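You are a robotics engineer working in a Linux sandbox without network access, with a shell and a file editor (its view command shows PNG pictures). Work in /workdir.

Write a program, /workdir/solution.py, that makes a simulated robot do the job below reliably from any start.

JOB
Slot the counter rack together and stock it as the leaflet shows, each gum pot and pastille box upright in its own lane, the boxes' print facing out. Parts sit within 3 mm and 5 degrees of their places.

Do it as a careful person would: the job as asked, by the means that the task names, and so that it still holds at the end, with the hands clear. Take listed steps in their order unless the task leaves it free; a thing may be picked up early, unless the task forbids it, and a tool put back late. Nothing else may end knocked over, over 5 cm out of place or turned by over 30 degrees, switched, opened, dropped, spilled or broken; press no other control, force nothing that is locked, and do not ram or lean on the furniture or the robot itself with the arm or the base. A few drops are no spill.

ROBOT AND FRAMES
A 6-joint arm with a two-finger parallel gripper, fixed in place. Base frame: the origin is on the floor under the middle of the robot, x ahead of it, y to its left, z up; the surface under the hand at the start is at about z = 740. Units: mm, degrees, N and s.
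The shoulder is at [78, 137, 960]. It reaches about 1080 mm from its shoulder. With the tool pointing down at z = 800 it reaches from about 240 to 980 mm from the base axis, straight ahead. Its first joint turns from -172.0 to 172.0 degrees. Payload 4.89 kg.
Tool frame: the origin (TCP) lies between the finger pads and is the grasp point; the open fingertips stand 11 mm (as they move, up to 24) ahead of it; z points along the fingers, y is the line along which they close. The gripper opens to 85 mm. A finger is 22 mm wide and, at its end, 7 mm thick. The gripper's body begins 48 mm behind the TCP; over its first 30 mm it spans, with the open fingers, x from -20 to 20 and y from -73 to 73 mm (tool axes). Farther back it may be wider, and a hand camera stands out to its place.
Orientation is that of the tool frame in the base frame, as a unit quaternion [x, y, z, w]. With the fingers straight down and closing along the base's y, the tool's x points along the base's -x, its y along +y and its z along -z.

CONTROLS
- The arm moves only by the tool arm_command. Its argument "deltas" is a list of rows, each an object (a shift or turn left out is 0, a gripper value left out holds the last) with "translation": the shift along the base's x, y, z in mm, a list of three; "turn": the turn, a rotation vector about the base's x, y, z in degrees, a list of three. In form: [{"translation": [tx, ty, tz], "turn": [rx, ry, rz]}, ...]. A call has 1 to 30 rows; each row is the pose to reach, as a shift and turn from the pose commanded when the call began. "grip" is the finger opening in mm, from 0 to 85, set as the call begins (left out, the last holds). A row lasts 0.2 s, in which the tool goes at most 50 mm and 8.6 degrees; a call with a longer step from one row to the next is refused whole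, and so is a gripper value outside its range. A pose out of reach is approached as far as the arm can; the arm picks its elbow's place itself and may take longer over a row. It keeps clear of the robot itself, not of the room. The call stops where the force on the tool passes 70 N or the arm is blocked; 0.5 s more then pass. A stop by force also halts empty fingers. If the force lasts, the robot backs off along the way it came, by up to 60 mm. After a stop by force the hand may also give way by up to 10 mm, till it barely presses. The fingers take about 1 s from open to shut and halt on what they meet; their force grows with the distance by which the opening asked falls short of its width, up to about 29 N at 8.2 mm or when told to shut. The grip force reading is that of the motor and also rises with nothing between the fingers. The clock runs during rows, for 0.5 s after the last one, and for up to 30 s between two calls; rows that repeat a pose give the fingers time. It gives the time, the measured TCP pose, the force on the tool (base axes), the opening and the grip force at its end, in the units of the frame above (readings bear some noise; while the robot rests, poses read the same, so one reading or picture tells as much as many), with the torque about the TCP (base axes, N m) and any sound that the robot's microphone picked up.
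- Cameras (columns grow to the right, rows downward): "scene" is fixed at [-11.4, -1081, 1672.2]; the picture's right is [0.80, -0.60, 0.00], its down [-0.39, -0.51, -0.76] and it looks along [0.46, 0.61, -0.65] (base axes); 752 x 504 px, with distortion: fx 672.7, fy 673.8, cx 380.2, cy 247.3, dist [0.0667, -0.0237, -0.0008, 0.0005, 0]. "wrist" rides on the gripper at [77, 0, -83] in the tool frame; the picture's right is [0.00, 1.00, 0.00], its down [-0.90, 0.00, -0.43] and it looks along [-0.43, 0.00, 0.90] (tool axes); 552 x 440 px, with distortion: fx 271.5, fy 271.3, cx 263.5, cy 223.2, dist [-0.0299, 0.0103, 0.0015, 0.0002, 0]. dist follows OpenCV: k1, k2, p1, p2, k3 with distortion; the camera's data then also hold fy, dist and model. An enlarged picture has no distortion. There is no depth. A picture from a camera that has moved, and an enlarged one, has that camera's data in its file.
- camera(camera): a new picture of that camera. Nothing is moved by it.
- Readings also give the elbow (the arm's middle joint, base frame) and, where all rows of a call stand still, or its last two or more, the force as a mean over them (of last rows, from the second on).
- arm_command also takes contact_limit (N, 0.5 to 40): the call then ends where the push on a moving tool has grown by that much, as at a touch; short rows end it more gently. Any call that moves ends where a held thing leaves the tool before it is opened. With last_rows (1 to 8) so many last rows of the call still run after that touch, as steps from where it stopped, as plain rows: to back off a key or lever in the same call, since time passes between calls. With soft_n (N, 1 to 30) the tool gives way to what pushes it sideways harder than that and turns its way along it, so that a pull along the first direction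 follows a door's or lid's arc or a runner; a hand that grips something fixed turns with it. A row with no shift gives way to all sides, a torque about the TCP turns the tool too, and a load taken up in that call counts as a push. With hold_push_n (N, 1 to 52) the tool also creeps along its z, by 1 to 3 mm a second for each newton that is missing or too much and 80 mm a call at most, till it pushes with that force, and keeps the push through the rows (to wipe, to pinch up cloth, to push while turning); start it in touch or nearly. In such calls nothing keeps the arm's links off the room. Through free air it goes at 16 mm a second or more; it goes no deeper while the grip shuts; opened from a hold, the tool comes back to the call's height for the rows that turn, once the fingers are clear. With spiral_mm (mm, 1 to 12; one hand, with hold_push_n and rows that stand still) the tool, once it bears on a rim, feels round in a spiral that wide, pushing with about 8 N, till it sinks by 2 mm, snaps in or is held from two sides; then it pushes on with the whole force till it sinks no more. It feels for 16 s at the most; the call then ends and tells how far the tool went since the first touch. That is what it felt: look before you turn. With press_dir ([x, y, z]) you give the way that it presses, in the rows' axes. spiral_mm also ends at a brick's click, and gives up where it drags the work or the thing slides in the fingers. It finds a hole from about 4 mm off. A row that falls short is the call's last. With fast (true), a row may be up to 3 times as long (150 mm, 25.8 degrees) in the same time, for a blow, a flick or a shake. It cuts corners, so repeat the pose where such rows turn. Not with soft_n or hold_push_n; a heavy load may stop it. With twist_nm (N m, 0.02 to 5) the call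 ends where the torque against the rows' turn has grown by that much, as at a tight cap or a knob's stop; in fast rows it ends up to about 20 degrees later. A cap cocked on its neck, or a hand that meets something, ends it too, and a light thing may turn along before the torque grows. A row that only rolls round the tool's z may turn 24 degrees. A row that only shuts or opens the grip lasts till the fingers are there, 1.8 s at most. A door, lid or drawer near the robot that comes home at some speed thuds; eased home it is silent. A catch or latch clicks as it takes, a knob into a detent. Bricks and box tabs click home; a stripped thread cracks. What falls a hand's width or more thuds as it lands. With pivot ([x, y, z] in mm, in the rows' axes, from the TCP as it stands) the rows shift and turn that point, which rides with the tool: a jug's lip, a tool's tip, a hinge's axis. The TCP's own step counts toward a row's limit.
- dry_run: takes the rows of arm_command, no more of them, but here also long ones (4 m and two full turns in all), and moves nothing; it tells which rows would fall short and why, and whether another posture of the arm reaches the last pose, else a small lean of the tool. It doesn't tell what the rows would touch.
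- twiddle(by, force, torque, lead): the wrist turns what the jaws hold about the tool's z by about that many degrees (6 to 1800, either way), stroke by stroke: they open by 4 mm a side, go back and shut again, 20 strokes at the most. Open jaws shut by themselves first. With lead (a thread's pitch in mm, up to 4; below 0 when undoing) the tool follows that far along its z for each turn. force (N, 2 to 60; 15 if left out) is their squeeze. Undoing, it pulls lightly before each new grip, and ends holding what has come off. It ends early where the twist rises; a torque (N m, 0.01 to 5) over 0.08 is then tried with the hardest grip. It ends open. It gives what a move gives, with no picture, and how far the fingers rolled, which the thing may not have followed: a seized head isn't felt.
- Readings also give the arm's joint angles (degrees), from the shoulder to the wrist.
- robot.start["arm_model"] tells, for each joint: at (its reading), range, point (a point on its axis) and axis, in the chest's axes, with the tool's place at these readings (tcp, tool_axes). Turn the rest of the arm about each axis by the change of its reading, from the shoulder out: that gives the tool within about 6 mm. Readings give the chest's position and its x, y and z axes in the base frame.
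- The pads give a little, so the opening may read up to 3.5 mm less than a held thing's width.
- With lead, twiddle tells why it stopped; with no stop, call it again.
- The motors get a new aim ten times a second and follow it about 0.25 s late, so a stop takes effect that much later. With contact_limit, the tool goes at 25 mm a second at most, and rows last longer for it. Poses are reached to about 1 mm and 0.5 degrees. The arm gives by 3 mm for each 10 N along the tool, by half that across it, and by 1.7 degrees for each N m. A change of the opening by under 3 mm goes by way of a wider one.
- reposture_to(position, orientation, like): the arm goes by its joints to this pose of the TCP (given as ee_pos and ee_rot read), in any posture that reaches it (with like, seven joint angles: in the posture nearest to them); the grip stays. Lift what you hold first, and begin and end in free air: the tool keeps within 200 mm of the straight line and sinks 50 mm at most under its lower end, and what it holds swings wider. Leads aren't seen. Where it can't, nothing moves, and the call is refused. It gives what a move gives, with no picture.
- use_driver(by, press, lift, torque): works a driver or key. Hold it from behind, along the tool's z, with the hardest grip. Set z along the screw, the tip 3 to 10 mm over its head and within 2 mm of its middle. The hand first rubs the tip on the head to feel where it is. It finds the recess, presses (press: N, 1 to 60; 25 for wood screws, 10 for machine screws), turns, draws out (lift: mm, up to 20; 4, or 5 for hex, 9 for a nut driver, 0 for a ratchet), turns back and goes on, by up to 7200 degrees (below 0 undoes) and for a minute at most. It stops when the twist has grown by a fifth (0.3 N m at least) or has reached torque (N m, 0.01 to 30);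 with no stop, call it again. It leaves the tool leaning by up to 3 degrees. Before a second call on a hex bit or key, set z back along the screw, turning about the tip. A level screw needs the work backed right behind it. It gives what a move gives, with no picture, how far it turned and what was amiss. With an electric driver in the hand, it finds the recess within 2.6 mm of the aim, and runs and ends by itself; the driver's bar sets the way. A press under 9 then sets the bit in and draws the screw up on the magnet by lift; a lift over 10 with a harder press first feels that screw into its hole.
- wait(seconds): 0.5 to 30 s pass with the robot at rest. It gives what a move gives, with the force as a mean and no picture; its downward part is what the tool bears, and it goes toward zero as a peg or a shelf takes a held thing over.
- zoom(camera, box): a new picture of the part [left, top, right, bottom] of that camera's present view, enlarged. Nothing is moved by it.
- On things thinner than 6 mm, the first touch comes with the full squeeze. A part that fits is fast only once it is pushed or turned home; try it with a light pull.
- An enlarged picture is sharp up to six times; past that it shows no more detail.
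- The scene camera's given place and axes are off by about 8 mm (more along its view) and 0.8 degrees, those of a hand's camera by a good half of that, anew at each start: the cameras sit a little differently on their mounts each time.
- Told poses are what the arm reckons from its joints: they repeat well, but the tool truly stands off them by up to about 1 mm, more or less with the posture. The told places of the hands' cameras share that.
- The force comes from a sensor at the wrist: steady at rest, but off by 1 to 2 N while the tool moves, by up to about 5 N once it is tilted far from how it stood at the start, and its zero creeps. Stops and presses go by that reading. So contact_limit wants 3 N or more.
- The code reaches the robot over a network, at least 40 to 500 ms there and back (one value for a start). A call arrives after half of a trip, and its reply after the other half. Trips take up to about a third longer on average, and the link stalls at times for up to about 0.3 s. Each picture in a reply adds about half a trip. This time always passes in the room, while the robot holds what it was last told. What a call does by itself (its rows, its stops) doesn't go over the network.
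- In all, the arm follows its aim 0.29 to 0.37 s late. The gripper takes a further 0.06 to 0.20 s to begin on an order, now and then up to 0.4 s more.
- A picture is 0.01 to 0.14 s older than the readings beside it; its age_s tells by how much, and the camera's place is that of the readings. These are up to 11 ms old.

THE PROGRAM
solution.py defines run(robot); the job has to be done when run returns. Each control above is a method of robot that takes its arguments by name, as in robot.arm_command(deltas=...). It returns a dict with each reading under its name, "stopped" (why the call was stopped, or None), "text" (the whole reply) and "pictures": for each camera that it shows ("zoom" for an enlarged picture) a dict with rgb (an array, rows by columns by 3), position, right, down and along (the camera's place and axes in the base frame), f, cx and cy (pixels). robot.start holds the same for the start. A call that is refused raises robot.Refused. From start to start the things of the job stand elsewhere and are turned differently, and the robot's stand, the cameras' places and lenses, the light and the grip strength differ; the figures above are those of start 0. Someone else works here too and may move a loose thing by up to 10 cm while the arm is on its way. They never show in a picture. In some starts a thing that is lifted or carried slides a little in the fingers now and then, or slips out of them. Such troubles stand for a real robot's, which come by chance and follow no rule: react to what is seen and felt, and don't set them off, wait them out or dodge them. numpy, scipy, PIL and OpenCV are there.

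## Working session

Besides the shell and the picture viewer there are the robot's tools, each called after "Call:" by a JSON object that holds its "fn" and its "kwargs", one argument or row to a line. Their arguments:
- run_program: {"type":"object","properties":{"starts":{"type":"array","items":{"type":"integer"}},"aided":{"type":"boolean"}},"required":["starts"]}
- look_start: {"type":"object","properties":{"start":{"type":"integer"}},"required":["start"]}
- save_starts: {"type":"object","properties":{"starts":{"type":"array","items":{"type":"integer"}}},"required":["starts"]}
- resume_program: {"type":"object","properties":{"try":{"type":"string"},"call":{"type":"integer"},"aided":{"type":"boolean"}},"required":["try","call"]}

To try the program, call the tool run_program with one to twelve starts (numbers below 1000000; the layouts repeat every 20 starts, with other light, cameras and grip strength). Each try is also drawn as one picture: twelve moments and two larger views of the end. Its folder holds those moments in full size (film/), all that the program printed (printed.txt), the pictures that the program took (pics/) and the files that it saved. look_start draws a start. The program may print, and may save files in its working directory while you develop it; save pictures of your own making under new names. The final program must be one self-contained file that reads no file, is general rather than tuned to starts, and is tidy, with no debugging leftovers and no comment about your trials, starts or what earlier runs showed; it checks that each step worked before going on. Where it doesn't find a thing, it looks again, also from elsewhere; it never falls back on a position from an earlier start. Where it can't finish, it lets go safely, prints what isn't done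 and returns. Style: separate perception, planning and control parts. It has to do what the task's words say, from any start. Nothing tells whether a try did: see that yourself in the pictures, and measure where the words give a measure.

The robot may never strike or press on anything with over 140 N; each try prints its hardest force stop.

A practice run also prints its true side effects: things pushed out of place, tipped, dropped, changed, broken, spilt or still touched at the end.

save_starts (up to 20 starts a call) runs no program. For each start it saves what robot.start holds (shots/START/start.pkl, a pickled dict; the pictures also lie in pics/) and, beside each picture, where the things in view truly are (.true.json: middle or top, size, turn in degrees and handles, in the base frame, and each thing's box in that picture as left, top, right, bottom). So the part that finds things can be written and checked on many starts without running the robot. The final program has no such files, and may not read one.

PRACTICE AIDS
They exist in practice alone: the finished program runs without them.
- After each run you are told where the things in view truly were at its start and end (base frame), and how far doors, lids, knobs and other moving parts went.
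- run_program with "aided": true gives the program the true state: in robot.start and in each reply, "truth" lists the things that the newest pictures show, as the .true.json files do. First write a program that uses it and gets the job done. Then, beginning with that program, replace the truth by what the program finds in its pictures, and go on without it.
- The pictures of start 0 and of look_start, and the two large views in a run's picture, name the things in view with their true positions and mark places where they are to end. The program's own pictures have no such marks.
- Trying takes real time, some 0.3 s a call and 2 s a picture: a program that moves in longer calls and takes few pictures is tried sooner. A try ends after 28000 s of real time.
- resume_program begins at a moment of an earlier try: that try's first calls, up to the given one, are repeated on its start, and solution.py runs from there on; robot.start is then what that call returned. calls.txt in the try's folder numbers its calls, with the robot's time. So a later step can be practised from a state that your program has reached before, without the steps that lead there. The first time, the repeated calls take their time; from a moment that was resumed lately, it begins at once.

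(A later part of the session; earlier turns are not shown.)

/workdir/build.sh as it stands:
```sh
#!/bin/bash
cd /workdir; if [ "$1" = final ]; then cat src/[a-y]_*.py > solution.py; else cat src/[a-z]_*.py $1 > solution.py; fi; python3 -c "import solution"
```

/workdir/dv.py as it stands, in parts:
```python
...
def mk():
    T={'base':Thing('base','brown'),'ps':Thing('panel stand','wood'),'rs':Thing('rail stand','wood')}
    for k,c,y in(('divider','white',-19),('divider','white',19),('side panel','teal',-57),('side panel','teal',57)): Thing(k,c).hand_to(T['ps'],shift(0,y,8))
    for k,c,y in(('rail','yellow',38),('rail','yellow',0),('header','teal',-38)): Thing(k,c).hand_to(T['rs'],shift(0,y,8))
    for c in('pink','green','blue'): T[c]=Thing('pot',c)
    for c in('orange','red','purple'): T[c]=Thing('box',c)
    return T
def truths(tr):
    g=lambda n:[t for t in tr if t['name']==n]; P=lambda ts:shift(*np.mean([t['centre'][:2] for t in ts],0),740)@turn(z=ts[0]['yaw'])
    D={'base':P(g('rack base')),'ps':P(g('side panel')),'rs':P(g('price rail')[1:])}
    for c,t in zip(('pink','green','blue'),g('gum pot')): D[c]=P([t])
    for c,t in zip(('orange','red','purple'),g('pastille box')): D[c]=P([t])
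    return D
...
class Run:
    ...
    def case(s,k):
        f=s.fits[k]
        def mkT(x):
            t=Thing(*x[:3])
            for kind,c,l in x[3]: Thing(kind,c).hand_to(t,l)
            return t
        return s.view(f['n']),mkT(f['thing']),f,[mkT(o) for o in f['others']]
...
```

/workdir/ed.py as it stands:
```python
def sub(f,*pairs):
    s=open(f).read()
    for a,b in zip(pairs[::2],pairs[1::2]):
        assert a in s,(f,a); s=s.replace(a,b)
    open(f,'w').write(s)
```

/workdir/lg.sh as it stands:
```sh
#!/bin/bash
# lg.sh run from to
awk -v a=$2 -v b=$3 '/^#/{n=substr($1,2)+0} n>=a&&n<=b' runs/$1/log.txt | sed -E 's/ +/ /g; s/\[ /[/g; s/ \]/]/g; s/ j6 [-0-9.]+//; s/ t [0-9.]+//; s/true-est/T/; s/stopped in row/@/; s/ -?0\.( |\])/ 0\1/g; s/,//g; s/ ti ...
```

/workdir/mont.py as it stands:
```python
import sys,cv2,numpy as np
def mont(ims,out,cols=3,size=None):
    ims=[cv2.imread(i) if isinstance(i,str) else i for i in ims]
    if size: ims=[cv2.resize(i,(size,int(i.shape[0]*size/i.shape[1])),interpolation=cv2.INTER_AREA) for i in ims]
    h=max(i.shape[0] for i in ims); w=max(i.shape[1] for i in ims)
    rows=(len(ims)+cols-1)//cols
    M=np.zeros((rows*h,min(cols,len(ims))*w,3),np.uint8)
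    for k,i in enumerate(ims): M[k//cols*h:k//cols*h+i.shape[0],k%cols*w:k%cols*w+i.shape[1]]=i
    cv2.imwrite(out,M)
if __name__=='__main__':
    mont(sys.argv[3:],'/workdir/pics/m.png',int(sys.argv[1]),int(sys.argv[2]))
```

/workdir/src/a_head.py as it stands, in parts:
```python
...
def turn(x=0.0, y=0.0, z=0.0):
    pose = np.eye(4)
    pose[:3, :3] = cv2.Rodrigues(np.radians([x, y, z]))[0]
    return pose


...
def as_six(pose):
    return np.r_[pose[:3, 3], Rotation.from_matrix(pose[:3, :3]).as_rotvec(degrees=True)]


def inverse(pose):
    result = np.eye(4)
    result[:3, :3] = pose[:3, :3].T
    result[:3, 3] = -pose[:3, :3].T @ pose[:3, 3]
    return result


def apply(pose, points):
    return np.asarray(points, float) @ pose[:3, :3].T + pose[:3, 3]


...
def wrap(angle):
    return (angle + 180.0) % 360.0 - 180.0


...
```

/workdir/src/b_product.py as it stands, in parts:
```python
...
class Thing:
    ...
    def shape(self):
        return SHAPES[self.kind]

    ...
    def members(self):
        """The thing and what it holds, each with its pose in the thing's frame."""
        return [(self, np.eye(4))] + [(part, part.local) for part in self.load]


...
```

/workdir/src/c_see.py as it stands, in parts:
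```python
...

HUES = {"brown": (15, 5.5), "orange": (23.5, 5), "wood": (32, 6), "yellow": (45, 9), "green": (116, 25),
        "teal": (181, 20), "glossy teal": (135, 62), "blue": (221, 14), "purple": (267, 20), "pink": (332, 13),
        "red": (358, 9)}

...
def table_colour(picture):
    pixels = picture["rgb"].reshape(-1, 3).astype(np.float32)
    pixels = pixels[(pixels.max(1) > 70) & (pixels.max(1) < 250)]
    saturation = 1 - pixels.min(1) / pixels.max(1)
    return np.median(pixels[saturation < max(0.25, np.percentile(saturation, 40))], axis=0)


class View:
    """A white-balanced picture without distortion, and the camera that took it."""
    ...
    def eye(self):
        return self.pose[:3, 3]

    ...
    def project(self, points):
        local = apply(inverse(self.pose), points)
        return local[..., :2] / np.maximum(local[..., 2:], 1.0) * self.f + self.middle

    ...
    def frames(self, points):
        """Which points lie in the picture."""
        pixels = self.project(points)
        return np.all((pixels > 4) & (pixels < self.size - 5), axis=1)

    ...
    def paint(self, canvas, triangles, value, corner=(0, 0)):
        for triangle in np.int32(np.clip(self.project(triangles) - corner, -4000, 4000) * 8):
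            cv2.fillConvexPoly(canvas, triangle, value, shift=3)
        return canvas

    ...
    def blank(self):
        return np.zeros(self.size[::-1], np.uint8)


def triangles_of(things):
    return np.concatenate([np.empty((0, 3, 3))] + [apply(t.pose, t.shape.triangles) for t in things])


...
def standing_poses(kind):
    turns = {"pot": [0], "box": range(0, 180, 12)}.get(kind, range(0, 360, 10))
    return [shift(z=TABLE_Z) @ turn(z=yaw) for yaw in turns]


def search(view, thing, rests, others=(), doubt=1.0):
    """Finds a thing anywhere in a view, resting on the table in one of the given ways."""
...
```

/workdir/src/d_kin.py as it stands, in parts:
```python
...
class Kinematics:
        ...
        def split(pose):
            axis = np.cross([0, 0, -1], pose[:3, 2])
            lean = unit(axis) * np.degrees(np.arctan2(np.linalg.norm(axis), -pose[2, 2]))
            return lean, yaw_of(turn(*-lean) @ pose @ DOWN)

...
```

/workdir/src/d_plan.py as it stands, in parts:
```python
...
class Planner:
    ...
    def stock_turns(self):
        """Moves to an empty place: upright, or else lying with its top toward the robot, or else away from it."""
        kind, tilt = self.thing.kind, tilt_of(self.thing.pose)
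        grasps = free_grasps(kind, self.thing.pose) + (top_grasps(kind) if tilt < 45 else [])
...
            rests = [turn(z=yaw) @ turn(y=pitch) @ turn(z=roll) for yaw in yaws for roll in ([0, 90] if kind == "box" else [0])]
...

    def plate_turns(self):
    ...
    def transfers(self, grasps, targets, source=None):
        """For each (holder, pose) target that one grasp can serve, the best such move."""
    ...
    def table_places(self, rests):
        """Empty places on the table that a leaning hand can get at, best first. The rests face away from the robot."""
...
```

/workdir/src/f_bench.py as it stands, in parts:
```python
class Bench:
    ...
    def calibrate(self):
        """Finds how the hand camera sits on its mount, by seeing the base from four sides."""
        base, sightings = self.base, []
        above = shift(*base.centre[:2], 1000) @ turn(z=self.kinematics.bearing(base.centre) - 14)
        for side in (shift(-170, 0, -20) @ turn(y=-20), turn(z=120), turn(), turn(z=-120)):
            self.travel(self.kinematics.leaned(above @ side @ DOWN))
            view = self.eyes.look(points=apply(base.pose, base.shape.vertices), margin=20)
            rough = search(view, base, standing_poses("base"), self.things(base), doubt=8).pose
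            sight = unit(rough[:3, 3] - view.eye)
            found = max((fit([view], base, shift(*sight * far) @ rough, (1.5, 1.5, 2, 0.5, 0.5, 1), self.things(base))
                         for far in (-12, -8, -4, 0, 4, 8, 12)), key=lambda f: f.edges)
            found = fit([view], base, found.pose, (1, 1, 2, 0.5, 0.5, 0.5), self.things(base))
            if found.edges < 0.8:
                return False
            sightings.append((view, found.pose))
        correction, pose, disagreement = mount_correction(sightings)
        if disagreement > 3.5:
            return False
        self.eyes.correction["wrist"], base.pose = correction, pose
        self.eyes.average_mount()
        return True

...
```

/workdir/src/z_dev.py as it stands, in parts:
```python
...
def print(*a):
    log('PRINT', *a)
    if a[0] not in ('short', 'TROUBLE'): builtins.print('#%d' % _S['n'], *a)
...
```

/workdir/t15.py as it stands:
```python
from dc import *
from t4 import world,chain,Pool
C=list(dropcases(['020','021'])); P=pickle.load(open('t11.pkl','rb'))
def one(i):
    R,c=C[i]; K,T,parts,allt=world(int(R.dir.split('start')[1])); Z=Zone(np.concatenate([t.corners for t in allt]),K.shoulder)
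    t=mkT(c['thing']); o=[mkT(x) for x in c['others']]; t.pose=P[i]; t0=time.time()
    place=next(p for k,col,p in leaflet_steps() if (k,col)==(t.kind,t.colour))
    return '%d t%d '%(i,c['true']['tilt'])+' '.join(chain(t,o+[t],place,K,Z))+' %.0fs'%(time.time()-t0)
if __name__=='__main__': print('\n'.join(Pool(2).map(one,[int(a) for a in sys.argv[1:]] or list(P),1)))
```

```bash
cd /workdir && python3 - <<'E'
from ed import sub
sub('src/d_plan.py','''        for pitch, yaws in ((0, [0]), (-90, [0, 30, -30]), (90, [30, -30])):
            rests = [turn(z=yaw) @ turn(y=pitch) @ turn(z=roll) for yaw in yaws for roll in ([0, 90] if kind == "box" else [0])]
            yield from self.transfers(grasps, self.table_places(rests))
''','''        for lengthwise, (pitch, yaws) in product((False, True), ((0, [0]), (-90, [0, 30, -30]), (90, [30, -30]))):
            rests = [turn(z=yaw) @ turn(y=pitch) @ turn(z=roll) for yaw in yaws for roll in ([0, 90] if kind == "box" else [0])]
            yield from self.transfers([g for g in grasps if (g.width > 60) == lengthwise], self.table_places(rests))
''')
E
./build.sh && time python3 t4.py && time python3 t15.py
```

```text
0 5s d d s s r r30/30>R0w5 r h b b b p p p
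1 5s d d s s r r30/30>R0w5 r h b b b p p p
2 5s d d s s r r30/30>R0w5 r h b b b p p10/10 p20/20
3 5s d d s s r h>P0w5 r h b b b p p p
4 4s d d s s r r30/30>R0w5 r h b b b p p20/20 p
5 4s d d s s r r30/30>R0w5 r h b b b p10/10 p p25/25
6 6s d d s s r h>P0w5 r h b b b p p p
7 6s d d s s r h>P0w5 r h b b b p p p
8 5s d d s s r r30/30>R0w5 r h b b b p p p
9 4s d d s s r r30/30>R0w5 r h b b b p p p20/20
10 3s d d s10/10 s r h>P0w5 r h b b b p p40/40 p20/20
11 3s d d s s r r30/30>R0w5 r h10/10 b b b p p10/10 p10/10
12 5s d d s s r h>P0w5 r h b b b p p p
13 5s d d s s r r30/30>R0w5 r h b b b p p p
14 6s d d s s r h>P0w5 r h b b b p p p
15 5s d d s s r r30/30>R0w5 r h b b b p p p
16 5s d d s s r r30/30>R0w5 r h b b b p p p
17 5s d d s s r h>P0w5 r h b b b p p p10/10
18 4s d d s s r r30/30>R0w5 r h b b b p p p
19 5s d d s s r r30/30>R0w5 r h b b b p p p
0 t90 b20/20>T90w46 b38/52>T0w46 b0/0 1s
1 t90 p38/51>T0w40 p0/0 2s
2 t90 b0/0>T90w46 b45/45>T0w46 b0/0 1s
4 t90 b0/0>T90w32 b45/45>T0w32 b0/0 1s
5 t0 p2/0 1s
6 t41 d52/38>P90w27 d45/45>P0w5 d0/0 2s
7 t0 r0/0>R0w5 r0/0 0s
8 t90 b0/0>T90w46 b38/52>T0w46 b0/0 2s
9 t90 p10/1>T90w40 p38/52>T0w40 p0/0 5s
10 t90 b0/0>T90w46 b38/52>T0w46 b0/0 1s
11 t90 b0/0>T90w46 b45/45>T0w46 b0/0 1s
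12 t0 p2/0 1s
13 t68 s0/0>P0w5 s0/0>T0w5 d-- 5s
14 t104 r45/34>P90w28 r52/38>R0w5 r0/0 2s
15 t0 d0/0>P0w5 d0/0 0s
16 t90 r45/45>R90w28 r52/38>R0w5 r0/0 2s
17 t64 b0/0>T0w46 b0/0>T0w46 b0/0>T0w46 s-- 5s
18 t77 r0/0>R0w5 h-- 1s
19 t78 d38/44>P90w36 d52/38>T0w5 d0/0>P0w5 d0/0 4s
20 t0 r0/0>R0w5 r0/0 0s
21 t92 s38/47>P90w44 s45/45>P0w5 s0/0 5s
22 t0 h5/0>R0w5 h0/0 0s
23 t41 s0/0>T0w5 s0/0>T0w5 d-- 6s
24 t0 r0/0>R0w5 r0/0 0s
25 t0 s0/0>P0w5 s0/0 0s
26 t102 p10/10>T0w37 h-- 2s
27 t90 d45/45>P90w36 d45/45>T0w5 d0/0>P0w5 d0/0 3s
28 t90 r52/38>P90w28 r52/38>R0w5 r0/0 3s
29 t96 s45/47>P90w44 s45/45>P0w5 s0/0 3s
30 t5 h6/0>P0w5 h0/0 0s
31 t61 s0/0>P0w5 s0/0>T0w5 d-- 6s
32 t0 r0/0>R0w5 r0/0 0s
33 t103 h-- 1s
real	0m51.835s
user	1m36.374s
sys	0m0.091s

real	0m35.907s
user	1m7.842s
sys	0m0.105s
```

Call:
{"fn": "run_program", "kwargs": {
  "starts": [23,24],
  "aided": true
}}

```text
start 23: the program ran to its end; ended at 135 s after 41 calls; force stops 0; side effects: none; picture: runs/022_start23/film.png
truly, at the start (base frame, mm): rack base middle [551.0, -124.0, 761.0], turned -84.0 degrees; side panel middle [565.0, 186.0, 795.0], turned 16.0 degrees; lane divider middle [586.0, 113.0, 778.0], turned 16.0 degrees; lane divider middle [575.0, 150.0, 778.0], turned 16.0 degrees; side panel middle [596.0, 77.0, 795.0], turned 16.0 degrees; price rail middle [490.0, -335.0, 762.0], turned 32.0 degrees; price rail middle [510.0, -367.0, 762.0], turned 32.0 degrees; header board middle [530.0, -400.0, 813.0], turned 32.0 degrees; gum pot middle [579.0, -567.0, 775.0], turned 59.0 degrees; gum pot middle [804.0, -174.0, 775.0], turned -48.0 degrees; gum pot middle [728.0, -501.0, 775.0], turned -130.0 degrees; pastille box middle [389.0, 191.0, 780.0], turned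 82.0 degrees; pastille box middle [704.0, 26.0, 780.0], turned 49.0 degrees; pastille box middle [724.0, 307.0, 780.0], turned 155.0 degrees; grooved stand middle [581.0, 132.0, 749.0], turned -74.0 degrees
truly, at the end (base frame, mm): rack base middle [551.0, -124.0, 761.0], turned -84.0 degrees; side panel middle [565.0, 186.0, 795.0], turned 16.0 degrees; lane divider middle [586.0, 113.0, 778.0], turned 16.0 degrees; lane divider middle [575.0, 150.0, 778.0], turned 16.0 degrees; side panel middle [596.0, 77.0, 795.0], turned 16.0 degrees; price rail middle [490.0, -335.0, 762.0], turned 32.0 degrees; price rail middle [510.0, -367.0, 762.0], turned 32.0 degrees; header board middle [530.0, -400.0, 813.0], turned 32.0 degrees; gum pot middle [579.0, -567.0, 775.0], turned 59.0 degrees; gum pot middle [804.0, -174.0, 775.0], turned -48.0 degrees; gum pot middle [728.0, -501.0, 775.0], turned -130.0 degrees; pastille box middle [389.0, 191.0, 780.0], turned 82.0 degrees; pastille box middle [704.0, 26.0, 780.0], turned 49.0 degrees; pastille box middle [724.0, 307.0, 780.0], turned 155.0 degrees; grooved stand middle [510.0, -367.0, 749.0], turned -58.0 degrees; grooved stand middle [581.0, 132.0, 749.0], turned -74.0 degrees
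#40 Stopped: the rack's base was not found.
#41 Not done: white divider, white divider, teal side panel, teal side panel, yellow rail, yellow rail, teal header, purple box, red box, orange box, blue pot, green pot, pink pot

start 24: the program ran to its end; ended at 116 s after 41 calls; force stops 0; side effects: none; picture: runs/022_start24/film.png
truly, at the start (base frame, mm): rack base middle [550.0, -237.0, 761.0], turned -11.0 degrees; side panel middle [641.0, 107.0, 795.0], turned 23.0 degrees; lane divider middle [671.0, 37.0, 778.0], turned 23.0 degrees; lane divider middle [656.0, 72.0, 778.0], turned 23.0 degrees; side panel middle [686.0, 2.0, 795.0], turned 23.0 degrees; price rail middle [824.0, -313.0, 762.0], turned 35.0 degrees; price rail middle [846.0, -344.0, 762.0], turned 35.0 degrees; header board middle [868.0, -375.0, 813.0], turned 35.0 degrees; gum pot middle [611.0, -395.0, 775.0], turned -137.0 degrees; gum pot middle [892.0, -530.0, 775.0], turned -85.0 degrees; gum pot middle [682.0, -571.0, 775.0], turned 123.0 degrees; pastille box middle [750.0, -172.0, 780.0], turned -147.0 degrees; pastille box middle [661.0, 182.0, 780.0], turned 179.0 degrees; pastille box middle [831.0, 131.0, 780.0], turned 142.0 degrees; grooved stand middle [663.0, 55.0, 749.0], turned -67.0 degrees
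truly, at the end (base frame, mm): rack base middle [550.0, -237.0, 761.0], turned -11.0 degrees; side panel middle [641.0, 107.0, 795.0], turned 23.0 degrees; lane divider middle [671.0, 37.0, 778.0], turned 23.0 degrees; lane divider middle [656.0, 72.0, 778.0], turned 23.0 degrees; side panel middle [686.0, 2.0, 795.0], turned 23.0 degrees; price rail middle [824.0, -313.0, 762.0], turned 35.0 degrees; price rail middle [846.0, -344.0, 762.0], turned 35.0 degrees; header board middle [868.0, -375.0, 813.0], turned 35.0 degrees; gum pot middle [611.0, -395.0, 775.0], turned -137.0 degrees; gum pot middle [892.0, -530.0, 775.0], turned -85.0 degrees; gum pot middle [682.0, -571.0, 775.0], turned 123.0 degrees; pastille box middle [750.0, -172.0, 780.0], turned -147.0 degrees; pastille box middle [661.0, 182.0, 780.0], turned 179.0 degrees; pastille box middle [831.0, 131.0, 780.0], turned 142.0 degrees
#40 Stopped: the rack's base was not found.
#41 Not done: white divider, white divider, teal side panel, teal side panel, yellow rail, yellow rail, teal header, purple box, red box, orange box, blue pot, green pot, pink pot
```

```bash
cd /workdir && ./lg.sh 022_start23 0 22 170
```

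```text
 search0 brown base [560. -113. 748.] e1.00 c0.99 
 search1 wood panel stand [591. 147. 747.] e0.75 c0.84 
 search2 wood rail stand [517. -361. 749.] e0.82 c0.62 
 search3 purple box [743. 335. 742.] e1.00 c0.93 
 search4 red box [720. 50. 740.] e0.91 c0.98 
 search5 orange box [401. 216. 741.] e1.00 c1.00 
 search6 blue pot [739. -492. 743.] e0.75 c0.99 
 search7 green pot [821. -157. 741.] e0.80 c0.95 
 search8 pink pot [590. -558. 743.] e0.73 c0.97 
>> find brown base
#1 arm 11 [582.3 -113.8 1029.8] F [-0.3 0.5 -0.3] w 85.1 0.0 
#2 zoom wrist [0 0 552 440]
 search9 brown base [554. -122. 736.] e0.99 c0.96 T [1.6 -2.9 3.3] yaw 0.6
>> calibrate
#3 arm 7 [403.2 -42.2 979.7] F [0.6 -0.1 0.3] w 85.1 0.0 
#4 zoom wrist [145 108 386 303]
 search10 brown base [555. -123. 737.] e0.96 c0.97 T [0.9 -4. 2.5] yaw 0.5
#5 arm 20 [552.9 -121.8 1000.2] F [-0.2 0.5 -0.3] w 85.1 0.1 
#6 zoom wrist [157 23 350 281]
 search11 brown base [549. -121. 736.] e0.95 c1.00 T [2.9 1.6 3.5] yaw 0.5
#7 arm 18 [553.1 -122.0 1000.2] F [-0.4 0.5 -0.3] w 85.1 0.1 
#8 zoom wrist [127 17 408 284]
 search12 brown base [554. -122. 736.] e0.96 c0.98 T [1.2 -3.5 4.] yaw 0.5
#9 arm 17 [553.2 -122.2 1000.1] F [-0.4 0.1 -0.2] w 85.1 0.0 
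#10 zoom wrist [129 21 409 269]
 search13 brown base [551. -126. 736.] e0.83 c0.87 T [-2.2 0.6 3.2] yaw 0.6
>> find brown base
#11 arm 18 [571.9 -130.2 1029.9] F [-0.5 0.6 -0.2] w 85.1 0.0 
#12 zoom wrist [0 0 552 440]
 search14 brown base [554. -122. 736.] e0.99 c0.96 T [1.4 -3.1 3.2] yaw 0.6
>> calibrate
#13 arm 7 [402.8 -42.1 979.7] F [1.1 0.1 0.2] w 85.1 0.1 
#14 zoom wrist [144 107 385 302]
 search15 brown base [555. -123. 737.] e0.97 c0.97 T [0.8 -3.9 2.6] yaw 0.4
#15 arm 20 [554.0 -122.1 999.6] F [-0.5 0.3 -0.3] w 85.1 0.1 
#16 zoom wrist [157 23 350 281]
 search16 brown base [549. -121. 736.] e0.95 c0.99 T [3.2 1.5 3.6] yaw 0.5
#17 arm 18 [553.7 -122.1 999.9] F [0.0 0.0 0.1] w 85.1 0.2 
#18 zoom wrist [127 16 408 283]
 search17 brown base [554. -122. 736.] e0.95 c0.99 T [1.2 -3.5 3.8] yaw 0.5
#19 arm 18 [553.8 -122.3 1000.0] F [-0.2 0.5 -0.2] w 85.1 0.1 
#20 zoom wrist [130 23 409 270]
 search18 brown base [551. -126. 737.] e0.76 c0.87 T [-2.5 0 2.2] yaw 0.6
>> find brown base
#21 arm 18 [570.9 -130.9 1029.8] F [-0.3 0.5 -0.2] w 85.1 0.0 
#22 zoom wrist [0 0 552 440]
 search19 brown base [554. -122. 736.] e0.99 c0.98 T [1.4 -3.1 3.1] yaw 0.6
>> calibrate
```

```bash
cd /workdir && ./lg.sh 022_start24 1 12 170; grep -h "search.*base" runs/020_start3/log.txt | head -6; cat show.py dv.py; python3 show.py 2 560 022_start23:f13 f12 022_start24:f13 f12
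```

```text
#1 arm 10 [563.2 -255.2 1030.0] F [0.6 0.2 0.0] w 85.2 0.0 
#2 zoom wrist [0 0 552 440]
 search9 brown base [547. -241. 739.] e0.90 c0.85 T [1.8 4.2 0.3] yaw 0.3
>> calibrate
#3 arm 7 [417.6 -130.8 980.6] F [0.7 0.4 0.4] w 85.2 0.1 
#4 zoom wrist [144 97 362 295]
 search10 brown base [547. -240. 740.] e0.99 c0.95 T [2.5 3.6 -0.5] yaw 0.4
#5 arm 20 [547.2 -241.2 999.7] F [-0.1 0.3 -0.4] w 85.2 0.1 
#6 zoom wrist [135 75 393 250]
 search11 brown base [556. -236. 740.] e0.98 c0.99 T [-5.2 -2.5 -0.1] yaw 0.3
#7 arm 17 [547.4 -240.9 999.8] F [0.3 0.0 0.0] w 85.2 0.1 
#8 zoom wrist [133 0 383 281]
 search12 brown base [548. -241. 739.] e0.93 c0.91 T [1.4 3.9 0.2] yaw 0.3
#9 arm 18 [547.3 -241.0 999.9] F [0.1 0.1 -0.3] w 85.2 0.1 
#10 zoom wrist [141 0 396 281]
 search13 brown base [548. -231. 740.] e0.75 c0.74 T [3.4 -5. -0.1] yaw 0.3
>> find brown base
#11 arm 18 [563.4 -252.8 1029.9] F [0.1 0.2 -0.4] w 85.2 0.0 
#12 zoom wrist [0 0 552 440]
 search14 brown base [547. -241. 739.] e0.88 c0.86 T [1.9 4.1 0.2] yaw 0.3
>> calibrate
    search0 brown base [ 548. -133.  748.] e1.00 c0.95 
    search9 brown base [ 551. -127.  739.] e0.99 c0.99 true-est [-3.5  0.5  0.3] yaw 0.4 tilt 0/0.1
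    search10 brown base [ 551. -126.  740.] e0.99 c0.98 true-est [-3.  -0.1 -0.1] yaw 0.3 tilt 0/0.2
    search11 brown base [ 553. -123.  739.] e0.95 c1.00 true-est [ 0.3 -1.4  0.6] yaw 0.4 tilt 0/0.4
    search12 brown base [ 551. -126.  739.] e0.91 c1.00 true-est [-3.2  0.   0.5] yaw 0.3 tilt 0/0.1
    search13 brown base [ 548. -124.  739.] e0.87 c0.98 true-est [-0.4  2.6  0.6] yaw 0.4 tilt 0/0.3
# show.py cols size run:pN run:fK ...
from dv import *
import sys
ims=[];R={}
for a in sys.argv[3:]:
    if ':' in a: name,a=a.split(':')
    r=R.setdefault(name,Run(name)); ims.append(r.raw(int(a[1:])) if a[0]=='p' else r.show(int(a[1:])))
mont(ims,'/workdir/pics/m.png',int(sys.argv[1]),int(sys.argv[2]))
import glob,pickle,json,time,os
for f in sorted(glob.glob('/workdir/src/[a-y]_*.py')): exec(compile(open(f).read(),f,'exec'))
from mont import mont
np.set_printoptions(suppress=True,precision=2,linewidth=200)
def mk():
    T={'base':Thing('base','brown'),'ps':Thing('panel stand','wood'),'rs':Thing('rail stand','wood')}
    for k,c,y in(('divider','white',-19),('divider','white',19),('side panel','teal',-57),('side panel','teal',57)): Thing(k,c).hand_to(T['ps'],shift(0,y,8))
    for k,c,y in(('rail','yellow',38),('rail','yellow',0),('header','teal',-38)): Thing(k,c).hand_to(T['rs'],shift(0,y,8))
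    for c in('pink','green','blue'): T[c]=Thing('pot',c)
    for c in('orange','red','purple'): T[c]=Thing('box',c)
    return T
def truths(tr):
    g=lambda n:[t for t in tr if t['name']==n]; P=lambda ts:shift(*np.mean([t['centre'][:2] for t in ts],0),740)@turn(z=ts[0]['yaw'])
    D={'base':P(g('rack base')),'ps':P(g('side panel')),'rs':P(g('price rail')[1:])}
    for c,t in zip(('pink','green','blue'),g('gum pot')): D[c]=P([t])
    for c,t in zip(('orange','red','purple'),g('pastille box')): D[c]=P([t])
    return D
def overlay(view,items,im=None,k=1):
    if im is None: im=cv2.resize(np.uint8(np.clip(view.rgb[...,::-1]*.55,0,1)**.75*255),None,fx=k,fy=k,interpolation=cv2.INTER_CUBIC)
    for th,pose,*o in items:
        e=Edges(view,th.members(),pose,o[0] if o else [])
        for u in (view.project(apply(pose,e.points))+.5)*k: cv2.circle(im,(int(u[0]),int(u[1])),0 if k==1 else 1,(255,0,255),-1)
    return im
class Run:
    def __init__(s,name):
        s.dir=glob.glob('/workdir/runs/'+name)[-1]; L=pickle.load(open(s.dir+'/log.pkl','rb')); s.fits=L['fits']
        files=sorted(glob.glob(s.dir+'/pics/*_zoom.png'),key=lambda f:int(os.path.basename(f).split('_')[0]))
        ps=[p for p in L['pics'] if p['n']]
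        for p,f in zip(ps,files): p['file']=f
        s.pics={p['n']:p for p in ps}
    def view(s,n):
        p=s.pics[n]; v=View(dict(p['picture'],rgb=cv2.imread(p['file'])[...,::-1]),p['white'],p['correction'],p['hand']); v.n=n; v.tool=p['tool']; v.truth=p['truth']; return v
    def raw(s,n): return cv2.imread(s.pics[n]['file'])
    def case(s,k):
        f=s.fits[k]
        def mkT(x):
            t=Thing(*x[:3])
            for kind,c,l in x[3]: Thing(kind,c).hand_to(t,l)
            return t
        return s.view(f['n']),mkT(f['thing']),f,[mkT(o) for o in f['others']]
    def show(s,k,pose=None):
        v,t,f,o=s.case(k); return overlay(v,[(t,f['result'] if pose is None else pose,o)])
```

View /workdir/pics/m.png

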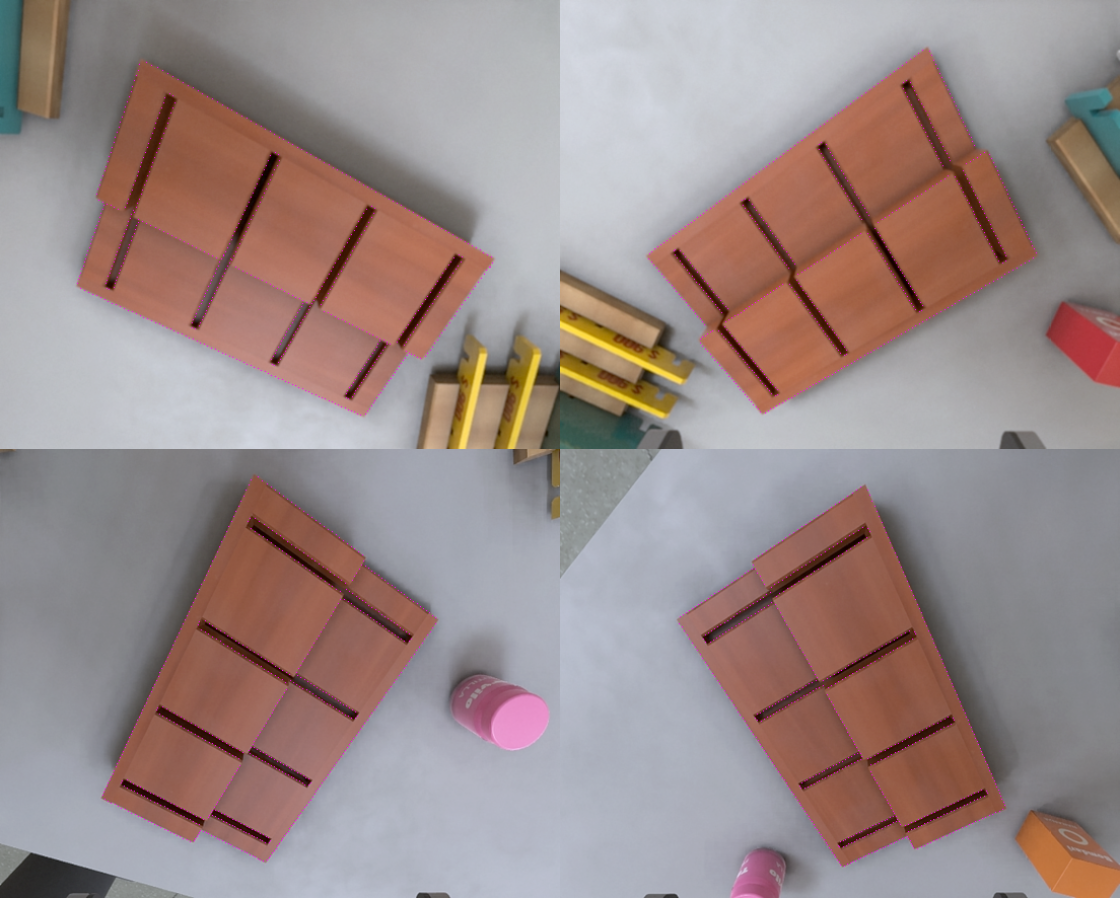

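```bash
cd /workdir; cat t1.py; cat > t17.py <<'E'
from dv import *
for name in ('022_start23','022_start24'):
    R=Run(name)
    for k in (10,11,12,13):
        v,t,f,o=R.case(k); m=cv2.erode(v.paint(v.blank(),apply(f['result'],t.shape.triangles),1),np.ones((9,9)))>0
        h,s,val=cv2.split(cv2.cvtColor(cv2.GaussianBlur(v.rgb,(0,0),.8),cv2.COLOR_RGB2HSV)); m&=val>.3
        print(name,k,R.pics[v.n]['white'],np.percentile(wrap(h[m]),[2,15,50,85,98]),np.percentile(s[m],[2,50,98]),np.median(v.rgb[~m],0))
E
python3 t17.py
```

```text
from dv import *
for i in range(20):
    s=pickle.load(open(f'shots/{i}/start.pkl','rb')); D=truths(json.load(open(f'shots/{i}/pics/000_scene.true.json'))['things'])
    p=s['pictures']['scene']; v=View(p,table_colour(p),np.eye(4)); t0=time.time(); out=''
    for n,t in mk().items():
        f=search(v,t,standing_poses(t.kind),doubt=8); e=as_six(inverse(D[n])@f.pose); a=e[5] if t.kind!='pot' else 0
        if t.kind=='box': a=wrap(2*a)/2
        d=np.hypot(*e[:2])
        if n=='base' or d>45 or abs(a)>8 or not f.good: out+=' | %s %.0f %.0f° e%.2f c%.2f'%(n,d,a,f.edges,f.cover)
    print(i,'%.1fs'%(time.time()-t0),out)
022_start23 10 [135. 122. 106.] [13.83 15.   15.87 16.74 17.55] [0.56 0.65 0.87] [1.11 1.1  1.12]
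022_start23 11 [135. 122. 106.] [11.49 13.54 15.33 16.36 17.14] [0.5  0.63 0.81] [1.09 1.1  1.12]
022_start23 12 [135. 122. 106.] [13.12 14.12 15.3  16.33 17.14] [0.56 0.63 0.83] [1.07 1.03 1.05]
022_start23 13 [135. 122. 106.] [ 8.02  9.75 13.43 15.5  16.72] [0.39 0.56 0.85] [1.07 1.05 1.07]
022_start24 10 [133. 131. 119.] [ 7.38 11.14 13.06 14.39 15.5 ] [0.28 0.58 0.77] [1.   1.02 1.1 ]
022_start24 11 [133. 131. 119.] [10.69 12.16 14.02 15.18 16.33] [0.52 0.61 0.79] [1.04 1.04 1.13]
022_start24 12 [133. 131. 119.] [ 6.56 10.09 12.92 14.53 15.82] [0.4  0.58 0.7 ] [0.91 0.89 0.94]
022_start24 13 [133. 131. 119.] [ 4.21  6.61 11.43 13.63 15.44] [0.37 0.54 0.67] [0.94 0.92 1.01]
```

Call:
{"fn": "save_starts", "kwargs": {
  "starts": [100,101,102,103,104,105,106,107,108,109,110,111,112,113,114,115,116,117,118,119]
}}

```text
shots/100: start.pkl, pics/000_scene.true.json, pics/000_wrist.true.json
shots/101: start.pkl, pics/000_scene.true.json, pics/000_wrist.true.json
shots/102: start.pkl, pics/000_scene.true.json, pics/000_wrist.true.json
shots/103: start.pkl, pics/000_scene.true.json, pics/000_wrist.true.json
shots/104: start.pkl, pics/000_scene.true.json, pics/000_wrist.true.json
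shots/105: start.pkl, pics/000_scene.true.json, pics/000_wrist.true.json
shots/106: start.pkl, pics/000_scene.true.json, pics/000_wrist.true.json
shots/107: start.pkl, pics/000_scene.true.json, pics/000_wrist.true.json
shots/108: start.pkl, pics/000_scene.true.json, pics/000_wrist.true.json
shots/109: start.pkl, pics/000_scene.true.json, pics/000_wrist.true.json
shots/110: start.pkl, pics/000_scene.true.json, pics/000_wrist.true.json
shots/111: start.pkl, pics/000_scene.true.json, pics/000_wrist.true.json
shots/112: start.pkl, pics/000_scene.true.json, pics/000_wrist.true.json
shots/113: start.pkl, pics/000_scene.true.json, pics/000_wrist.true.json
shots/114: start.pkl, pics/000_scene.true.json, pics/000_wrist.true.json
shots/115: start.pkl, pics/000_scene.true.json, pics/000_wrist.true.json
shots/116: start.pkl, pics/000_scene.true.json, pics/000_wrist.true.json
shots/117: start.pkl, pics/000_scene.true.json, pics/000_wrist.true.json
shots/118: start.pkl, pics/000_scene.true.json, pics/000_wrist.true.json
shots/119: start.pkl, pics/000_scene.true.json, pics/000_wrist.true.json
```

Call:
{"fn": "save_starts", "kwargs": {
  "starts": [120,121,122,123,124,125,126,127,128,129,130,131,132,133,134,135,136,137,138,139]
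}}

```text
shots/120: start.pkl, pics/000_scene.true.json, pics/000_wrist.true.json
shots/121: start.pkl, pics/000_scene.true.json, pics/000_wrist.true.json
shots/122: start.pkl, pics/000_scene.true.json, pics/000_wrist.true.json
shots/123: start.pkl, pics/000_scene.true.json, pics/000_wrist.true.json
shots/124: start.pkl, pics/000_scene.true.json, pics/000_wrist.true.json
shots/125: start.pkl, pics/000_scene.true.json, pics/000_wrist.true.json
shots/126: start.pkl, pics/000_scene.true.json, pics/000_wrist.true.json
shots/127: start.pkl, pics/000_scene.true.json, pics/000_wrist.true.json
shots/128: start.pkl, pics/000_scene.true.json, pics/000_wrist.true.json
shots/129: start.pkl, pics/000_scene.true.json, pics/000_wrist.true.json
shots/130: start.pkl, pics/000_scene.true.json, pics/000_wrist.true.json
shots/131: start.pkl, pics/000_scene.true.json, pics/000_wrist.true.json
shots/132: start.pkl, pics/000_scene.true.json, pics/000_wrist.true.json
shots/133: start.pkl, pics/000_scene.true.json, pics/000_wrist.true.json
shots/134: start.pkl, pics/000_scene.true.json, pics/000_wrist.true.json
shots/135: start.pkl, pics/000_scene.true.json, pics/000_wrist.true.json
shots/136: start.pkl, pics/000_scene.true.json, pics/000_wrist.true.json
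shots/137: start.pkl, pics/000_scene.true.json, pics/000_wrist.true.json
shots/138: start.pkl, pics/000_scene.true.json, pics/000_wrist.true.json
shots/139: start.pkl, pics/000_scene.true.json, pics/000_wrist.true.json
```

```bash
cd /workdir && cat > t18.py <<'E'
from dv import *
from multiprocessing import Pool
def one(i):
    s=pickle.load(open(f'shots/{i}/start.pkl','rb')); D=truths(json.load(open(f'shots/{i%20}/pics/000_scene.true.json'))['things']); out=[]
    for cam in ('scene','wrist'):
        p=s['pictures'][cam]; w=table_colour(p); v=View(p,w,np.eye(4))
        h,sa,val=cv2.split(cv2.cvtColor(cv2.GaussianBlur(v.rgb,(0,0),.8),cv2.COLOR_RGB2HSV))
        for n,t in mk().items():
            t.pose=D[n]
            px=v.project(t.corners)
            if cam=='wrist' and (not v.frames(t.corners).all() or px[:,1].max()>290): continue
            f=search(v,t,standing_poses(t.kind),doubt=8); e=as_six(inverse(D[n])@f.pose); a=e[5] if t.kind!='pot' else 0
            if t.kind=='box': a=wrap(2*a)/2
            ok=np.hypot(*e[:2])<(70 if cam=='scene' else 25) and abs(a)<8 and f.good
            t.pose=f.pose if ok else D[n]; H={}
            for col in {m.colour for m,_ in t.members()}-{'white'}:
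                m=cv2.erode(v.paint(v.blank(),triangles_of([x for x,_ in t.members() if x.colour==col]),1),np.ones((3,3)))>0
                m&=(val>.25)&(sa>.25)&(np.abs(wrap(h-HUES[col][0]))<(25 if col not in('wood','yellow') else 8))
                if m.sum()>30: H[col]=np.r_[np.percentile(wrap(h[m]-HUES[col][0]),[15,50,85]),np.median(sa[m]),np.median(val[m])]
            out.append((i,cam,n,ok,f.edges,f.cover,H,w))
    return out
if __name__=='__main__':
    A=sum(Pool(2).map(one,list(range(20))+list(range(100,140))),[]); pickle.dump(A,open('t18.pkl','wb'))
    for a in A:
        if not a[3] or a[5]<.5: print(a[:4],'e%.2f c%.2f'%a[4:6],a[6],a[7])
    for cam in('scene','wrist'):
        for col in HUES:
            X=np.array([a[6][col] for a in A if a[1]==cam and col in a[6] and a[3]])
            if len(X): print(cam,col,HUES[col],len(X),'p15 min %.1f'%X[:,0].min(),'med',np.percentile(X[:,1],[0,50,100]),'p85 max %.1f'%X[:,2].max(),'sat',np.percentile(X[:,3],[0,50,100]),'val',np.percentile(X[:,4],[0,50,100]))
E
time python3 t18.py
```

```text
(10, 'scene', 'rs', False) e0.00 c0.00 {'yellow': array([-6.36, -2.91, -0.96,  0.73,  0.75]), 'wood': array([-5.06, -2.67,  4.95,  0.5 ,  0.52]), 'teal': array([-16.64,  -2.34,   5.95,   0.45,   0.41])} [164. 162. 150.]
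(19, 'scene', 'orange', np.False_) e0.31 c0.52 {'orange': array([-7.05, -4.14, -2.6 ,  0.54,  0.73])} [131. 128. 115.]
(101, 'scene', 'rs', False) e0.00 c0.00 {'yellow': array([-7.69, -6.77, -5.74,  0.78,  0.61]), 'wood': array([-3.62, -0.4 ,  5.94,  0.65,  0.59]), 'teal': array([-22.87, -17.89, -12.62,   0.48,   0.43])} [140. 135. 119.]
(101, 'scene', 'green', False) e0.00 c0.00 {'green': array([-19.74,  -8.76,   0.96,   0.4 ,   0.62])} [140. 135. 119.]
(106, 'scene', 'purple', np.True_) e0.75 c0.44 {'purple': array([-7.91, -1.97,  0.87,  0.55,  0.88])} [118. 115. 102.]
(107, 'scene', 'purple', np.False_) e0.79 c0.83 {'purple': array([-4.35, -2.69, -1.36,  0.57,  0.81])} [151. 144. 131.]
(108, 'scene', 'rs', False) e0.00 c0.00 {'yellow': array([-7.08, -5.29, -3.88,  0.75,  0.87]), 'wood': array([-3.52, -0.03,  5.58,  0.72,  0.63]), 'teal': array([-22.48, -17.14,  -3.92,   0.42,   0.46])} [104.  99.  84.]
(110, 'scene', 'rs', False) e0.00 c0.00 {'yellow': array([-6.83, -4.83, -2.99,  0.77,  0.77]), 'wood': array([-4.23, -1.71,  5.46,  0.65,  0.55]), 'teal': array([-22.55, -16.36,  -6.47,   0.46,   0.46])} [143. 136. 124.]
(127, 'scene', 'rs', np.True_) e0.57 c0.45 {'yellow': array([-6.41, -3.88, -1.72,  0.82,  0.72]), 'wood': array([-3.78, -0.97,  4.37,  0.57,  0.56]), 'teal': array([-23.37, -19.19,  -9.05,   0.39,   0.46])} [144. 147. 133.]
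(135, 'scene', 'green', np.True_) e0.49 c0.47 {'green': array([-2.15,  1.68,  9.65,  0.52,  0.99])} [132. 129. 121.]
(138, 'wrist', 'rs', np.True_) e0.82 c0.48 {'yellow': array([-5.46, -1.4 , -0.42,  0.8 ,  1.18]), 'wood': array([-3.84, -1.77,  1.41,  0.52,  0.68]), 'teal': array([-18.42,  -9.12,   2.75,   0.49,   0.49])} [105. 102.  98.]
(138, 'wrist', 'blue', np.False_) e0.30 c0.35 {'blue': array([-1.57, -0.31,  0.68,  0.72,  1.43])} [105. 102.  98.]
scene brown (15, 5.5) 60 p15 min -3.1 med [-1.85  0.92  1.86] p85 max 2.7 sat [0.59 0.67 0.71] val [0.63 0.81 0.94]
scene orange (23.5, 5) 59 p15 min -5.1 med [-3.61 -1.09 -0.16] p85 max 1.0 sat [0.66 0.74 0.8 ] val [0.98 1.23 1.47]
scene wood (32, 6) 116 p15 min -6.7 med [-2.76 -0.55  1.21] p85 max 5.2 sat [0.39 0.47 0.62] val [0.37 0.74 0.96]
scene yellow (45, 9) 56 p15 min -6.8 med [-4.18 -1.15  2.41] p85 max 3.5 sat [0.71 0.79 0.9 ] val [0.7  0.9  1.23]
scene green (116, 25) 59 p15 min -13.7 med [-5.7   1.39  7.21] p85 max 18.1 sat [0.51 0.58 0.62] val [0.67 1.02 1.17]
scene teal (181, 20) 116 p15 min -23.4 med [-19.19   3.89  10.65] p85 max 14.9 sat [0.3  0.51 0.72] val [0.38 0.65 0.92]
scene blue (221, 14) 60 p15 min -2.1 med [-1.4  -0.11  1.58] p85 max 3.7 sat [0.57 0.73 0.78] val [0.76 1.27 1.48]
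scene purple (267, 20) 59 p15 min -8.9 med [-6.93 -1.12  5.82] p85 max 13.6 sat [0.52 0.57 0.63] val [0.54 0.89 1.06]
scene pink (332, 13) 60 p15 min -14.5 med [-9.44 -2.13  7.01] p85 max 12.5 sat [0.44 0.52 0.55] val [0.96 1.49 1.68]
scene red (358, 9) 60 p15 min -4.8 med [-2.31  0.41  2.64] p85 max 19.0 sat [0.64 0.71 0.8 ] val [0.81 1.01 1.27]
wrist brown (15, 5.5) 18 p15 min -2.2 med [-0.89  0.67  1.93] p85 max 2.6 sat [0.57 0.66 0.71] val [0.65 0.89 1.01]
wrist orange (23.5, 5) 13 p15 min -6.4 med [-3.44 -2.17 -0.63] p85 max 0.3 sat [0.69 0.73 0.79] val [0.9  1.37 1.76]
wrist wood (32, 6) 20 p15 min -4.3 med [-1.77 -0.94  0.04] p85 max 3.9 sat [0.4  0.47 0.52] val [0.4  0.56 0.86]
wrist yellow (45, 9) 2 p15 min -5.5 med [-1.4  -1.02 -0.64] p85 max 0.5 sat [0.76 0.78 0.8 ] val [1.18 1.21 1.24]
wrist green (116, 25) 7 p15 min -8.4 med [-2.08 -0.11  2.93] p85 max 4.6 sat [0.46 0.54 0.6 ] val [0.75 0.84 1.1 ]
wrist teal (181, 20) 20 p15 min -18.4 med [-9.12  1.55  4.38] p85 max 7.1 sat [0.4  0.48 0.6 ] val [0.49 0.65 0.82]
wrist blue (221, 14) 15 p15 min -1.5 med [-0.83 -0.14  1.35] p85 max 3.5 sat [0.59 0.67 0.75] val [0.84 1.11 1.33]
wrist purple (267, 20) 16 p15 min -8.9 med [-7.33 -1.18  2.3 ] p85 max 10.7 sat [0.49 0.54 0.57] val [0.6  0.92 1.25]
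wrist pink (332, 13) 10 p15 min -8.2 med [-3.88  0.76  3.98] p85 max 12.6 sat [0.45 0.51 0.53] val [1.11 1.31 1.54]
wrist red (358, 9) 19 p15 min -2.8 med [-0.56  1.    1.97] p85 max 4.3 sat [0.65 0.72 0.77] val [0.95 1.15 1.42]
real	2m3.056s
user	3m59.395s
sys	0m1.312s
```

```bash
cd /workdir && python3 - <<'E'
from ed import sub
sub('src/c_see.py','''HUES = {"brown": (15, 5.5), "orange": (23.5, 5), "wood": (32, 6), "yellow": (45, 9), "green": (116, 25),
        "teal": (181, 20), "glossy teal": (135, 62), "blue": (221, 14), "purple": (267, 20), "pink": (332, 13),
        "red": (358, 9)}''','''HUES = {"brown": (13, 7.5), "orange": (23, 5.3), "wood": (31.5, 6), "yellow": (44.5, 9), "green": (116, 25),
        "teal": (177, 26), "glossy teal": (135, 62), "blue": (221, 14), "purple": (267, 20), "pink": (332, 14),
        "red": (358, 9)}''')
sub('src/f_bench.py','found.edges < 0.8:','found.edges < 0.6:')
E
time python3 t18.py | grep -v p15; python3 -c "
from dv import *
mont([cv2.imread(f) for f in ('shots/138/pics/000_wrist.png','shots/101/pics/000_scene.png','shots/110/pics/000_scene.png','shots/107/pics/000_scene.png')],'pics/m.png',2,640)"
```

```text
(10, 'scene', 'rs', False) e0.00 c0.00 {'wood': array([-4.67, -2.44,  4.64,  0.5 ,  0.51]), 'teal': array([-13.21,   1.49,   9.89,   0.45,   0.4 ]), 'yellow': array([-6.11, -2.49, -0.48,  0.73,  0.74])} [164. 162. 150.]
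(19, 'scene', 'orange', np.False_) e0.33 c0.49 {'orange': array([-6.55, -3.64, -2.1 ,  0.54,  0.73])} [131. 128. 115.]
(101, 'scene', 'green', False) e0.00 c0.00 {'green': array([-19.74,  -8.76,   0.96,   0.4 ,   0.62])} [140. 135. 119.]
(106, 'scene', 'purple', np.True_) e0.75 c0.44 {'purple': array([-7.91, -1.97,  0.87,  0.55,  0.88])} [118. 115. 102.]
(107, 'scene', 'purple', np.False_) e0.79 c0.83 {'purple': array([-4.35, -2.69, -1.36,  0.57,  0.81])} [151. 144. 131.]
(108, 'scene', 'rs', False) e0.00 c0.00 {'wood': array([-3.11,  0.24,  5.59,  0.72,  0.62]), 'teal': array([-21.52, -14.84,  -1.87,   0.43,   0.45]), 'yellow': array([-6.9 , -4.91, -3.43,  0.76,  0.86])} [104.  99.  84.]
(110, 'scene', 'rs', np.True_) e0.63 c0.45 {'wood': array([-3.78, -1.38,  5.6 ,  0.65,  0.56]), 'teal': array([-21.07, -13.22,  -2.83,   0.44,   0.48]), 'yellow': array([-7.14, -4.75, -2.73,  0.85,  0.73])} [143. 136. 124.]
(135, 'scene', 'green', np.True_) e0.49 c0.47 {'green': array([-2.15,  1.68,  9.65,  0.52,  0.99])} [132. 129. 121.]
(138, 'wrist', 'blue', np.False_) e0.30 c0.35 {'blue': array([-1.57, -0.31,  0.68,  0.72,  1.43])} [105. 102.  98.]
real	2m14.669s
user	4m19.531s
sys	0m1.650s
```

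View /workdir/pics/m.png

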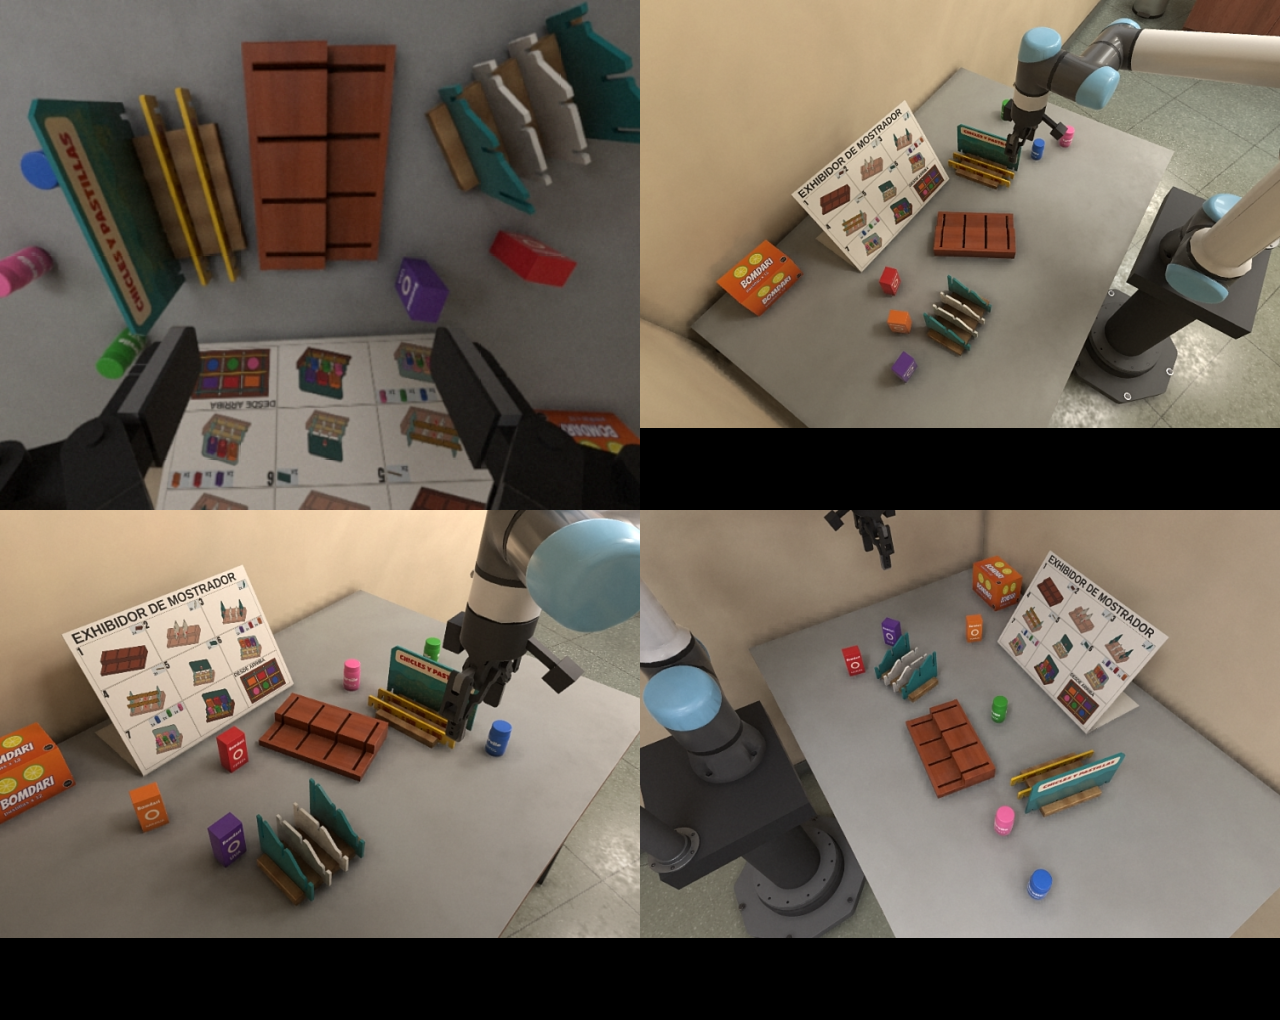

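```bash
cd /workdir; ./build.sh
```

```text
(no output)
```

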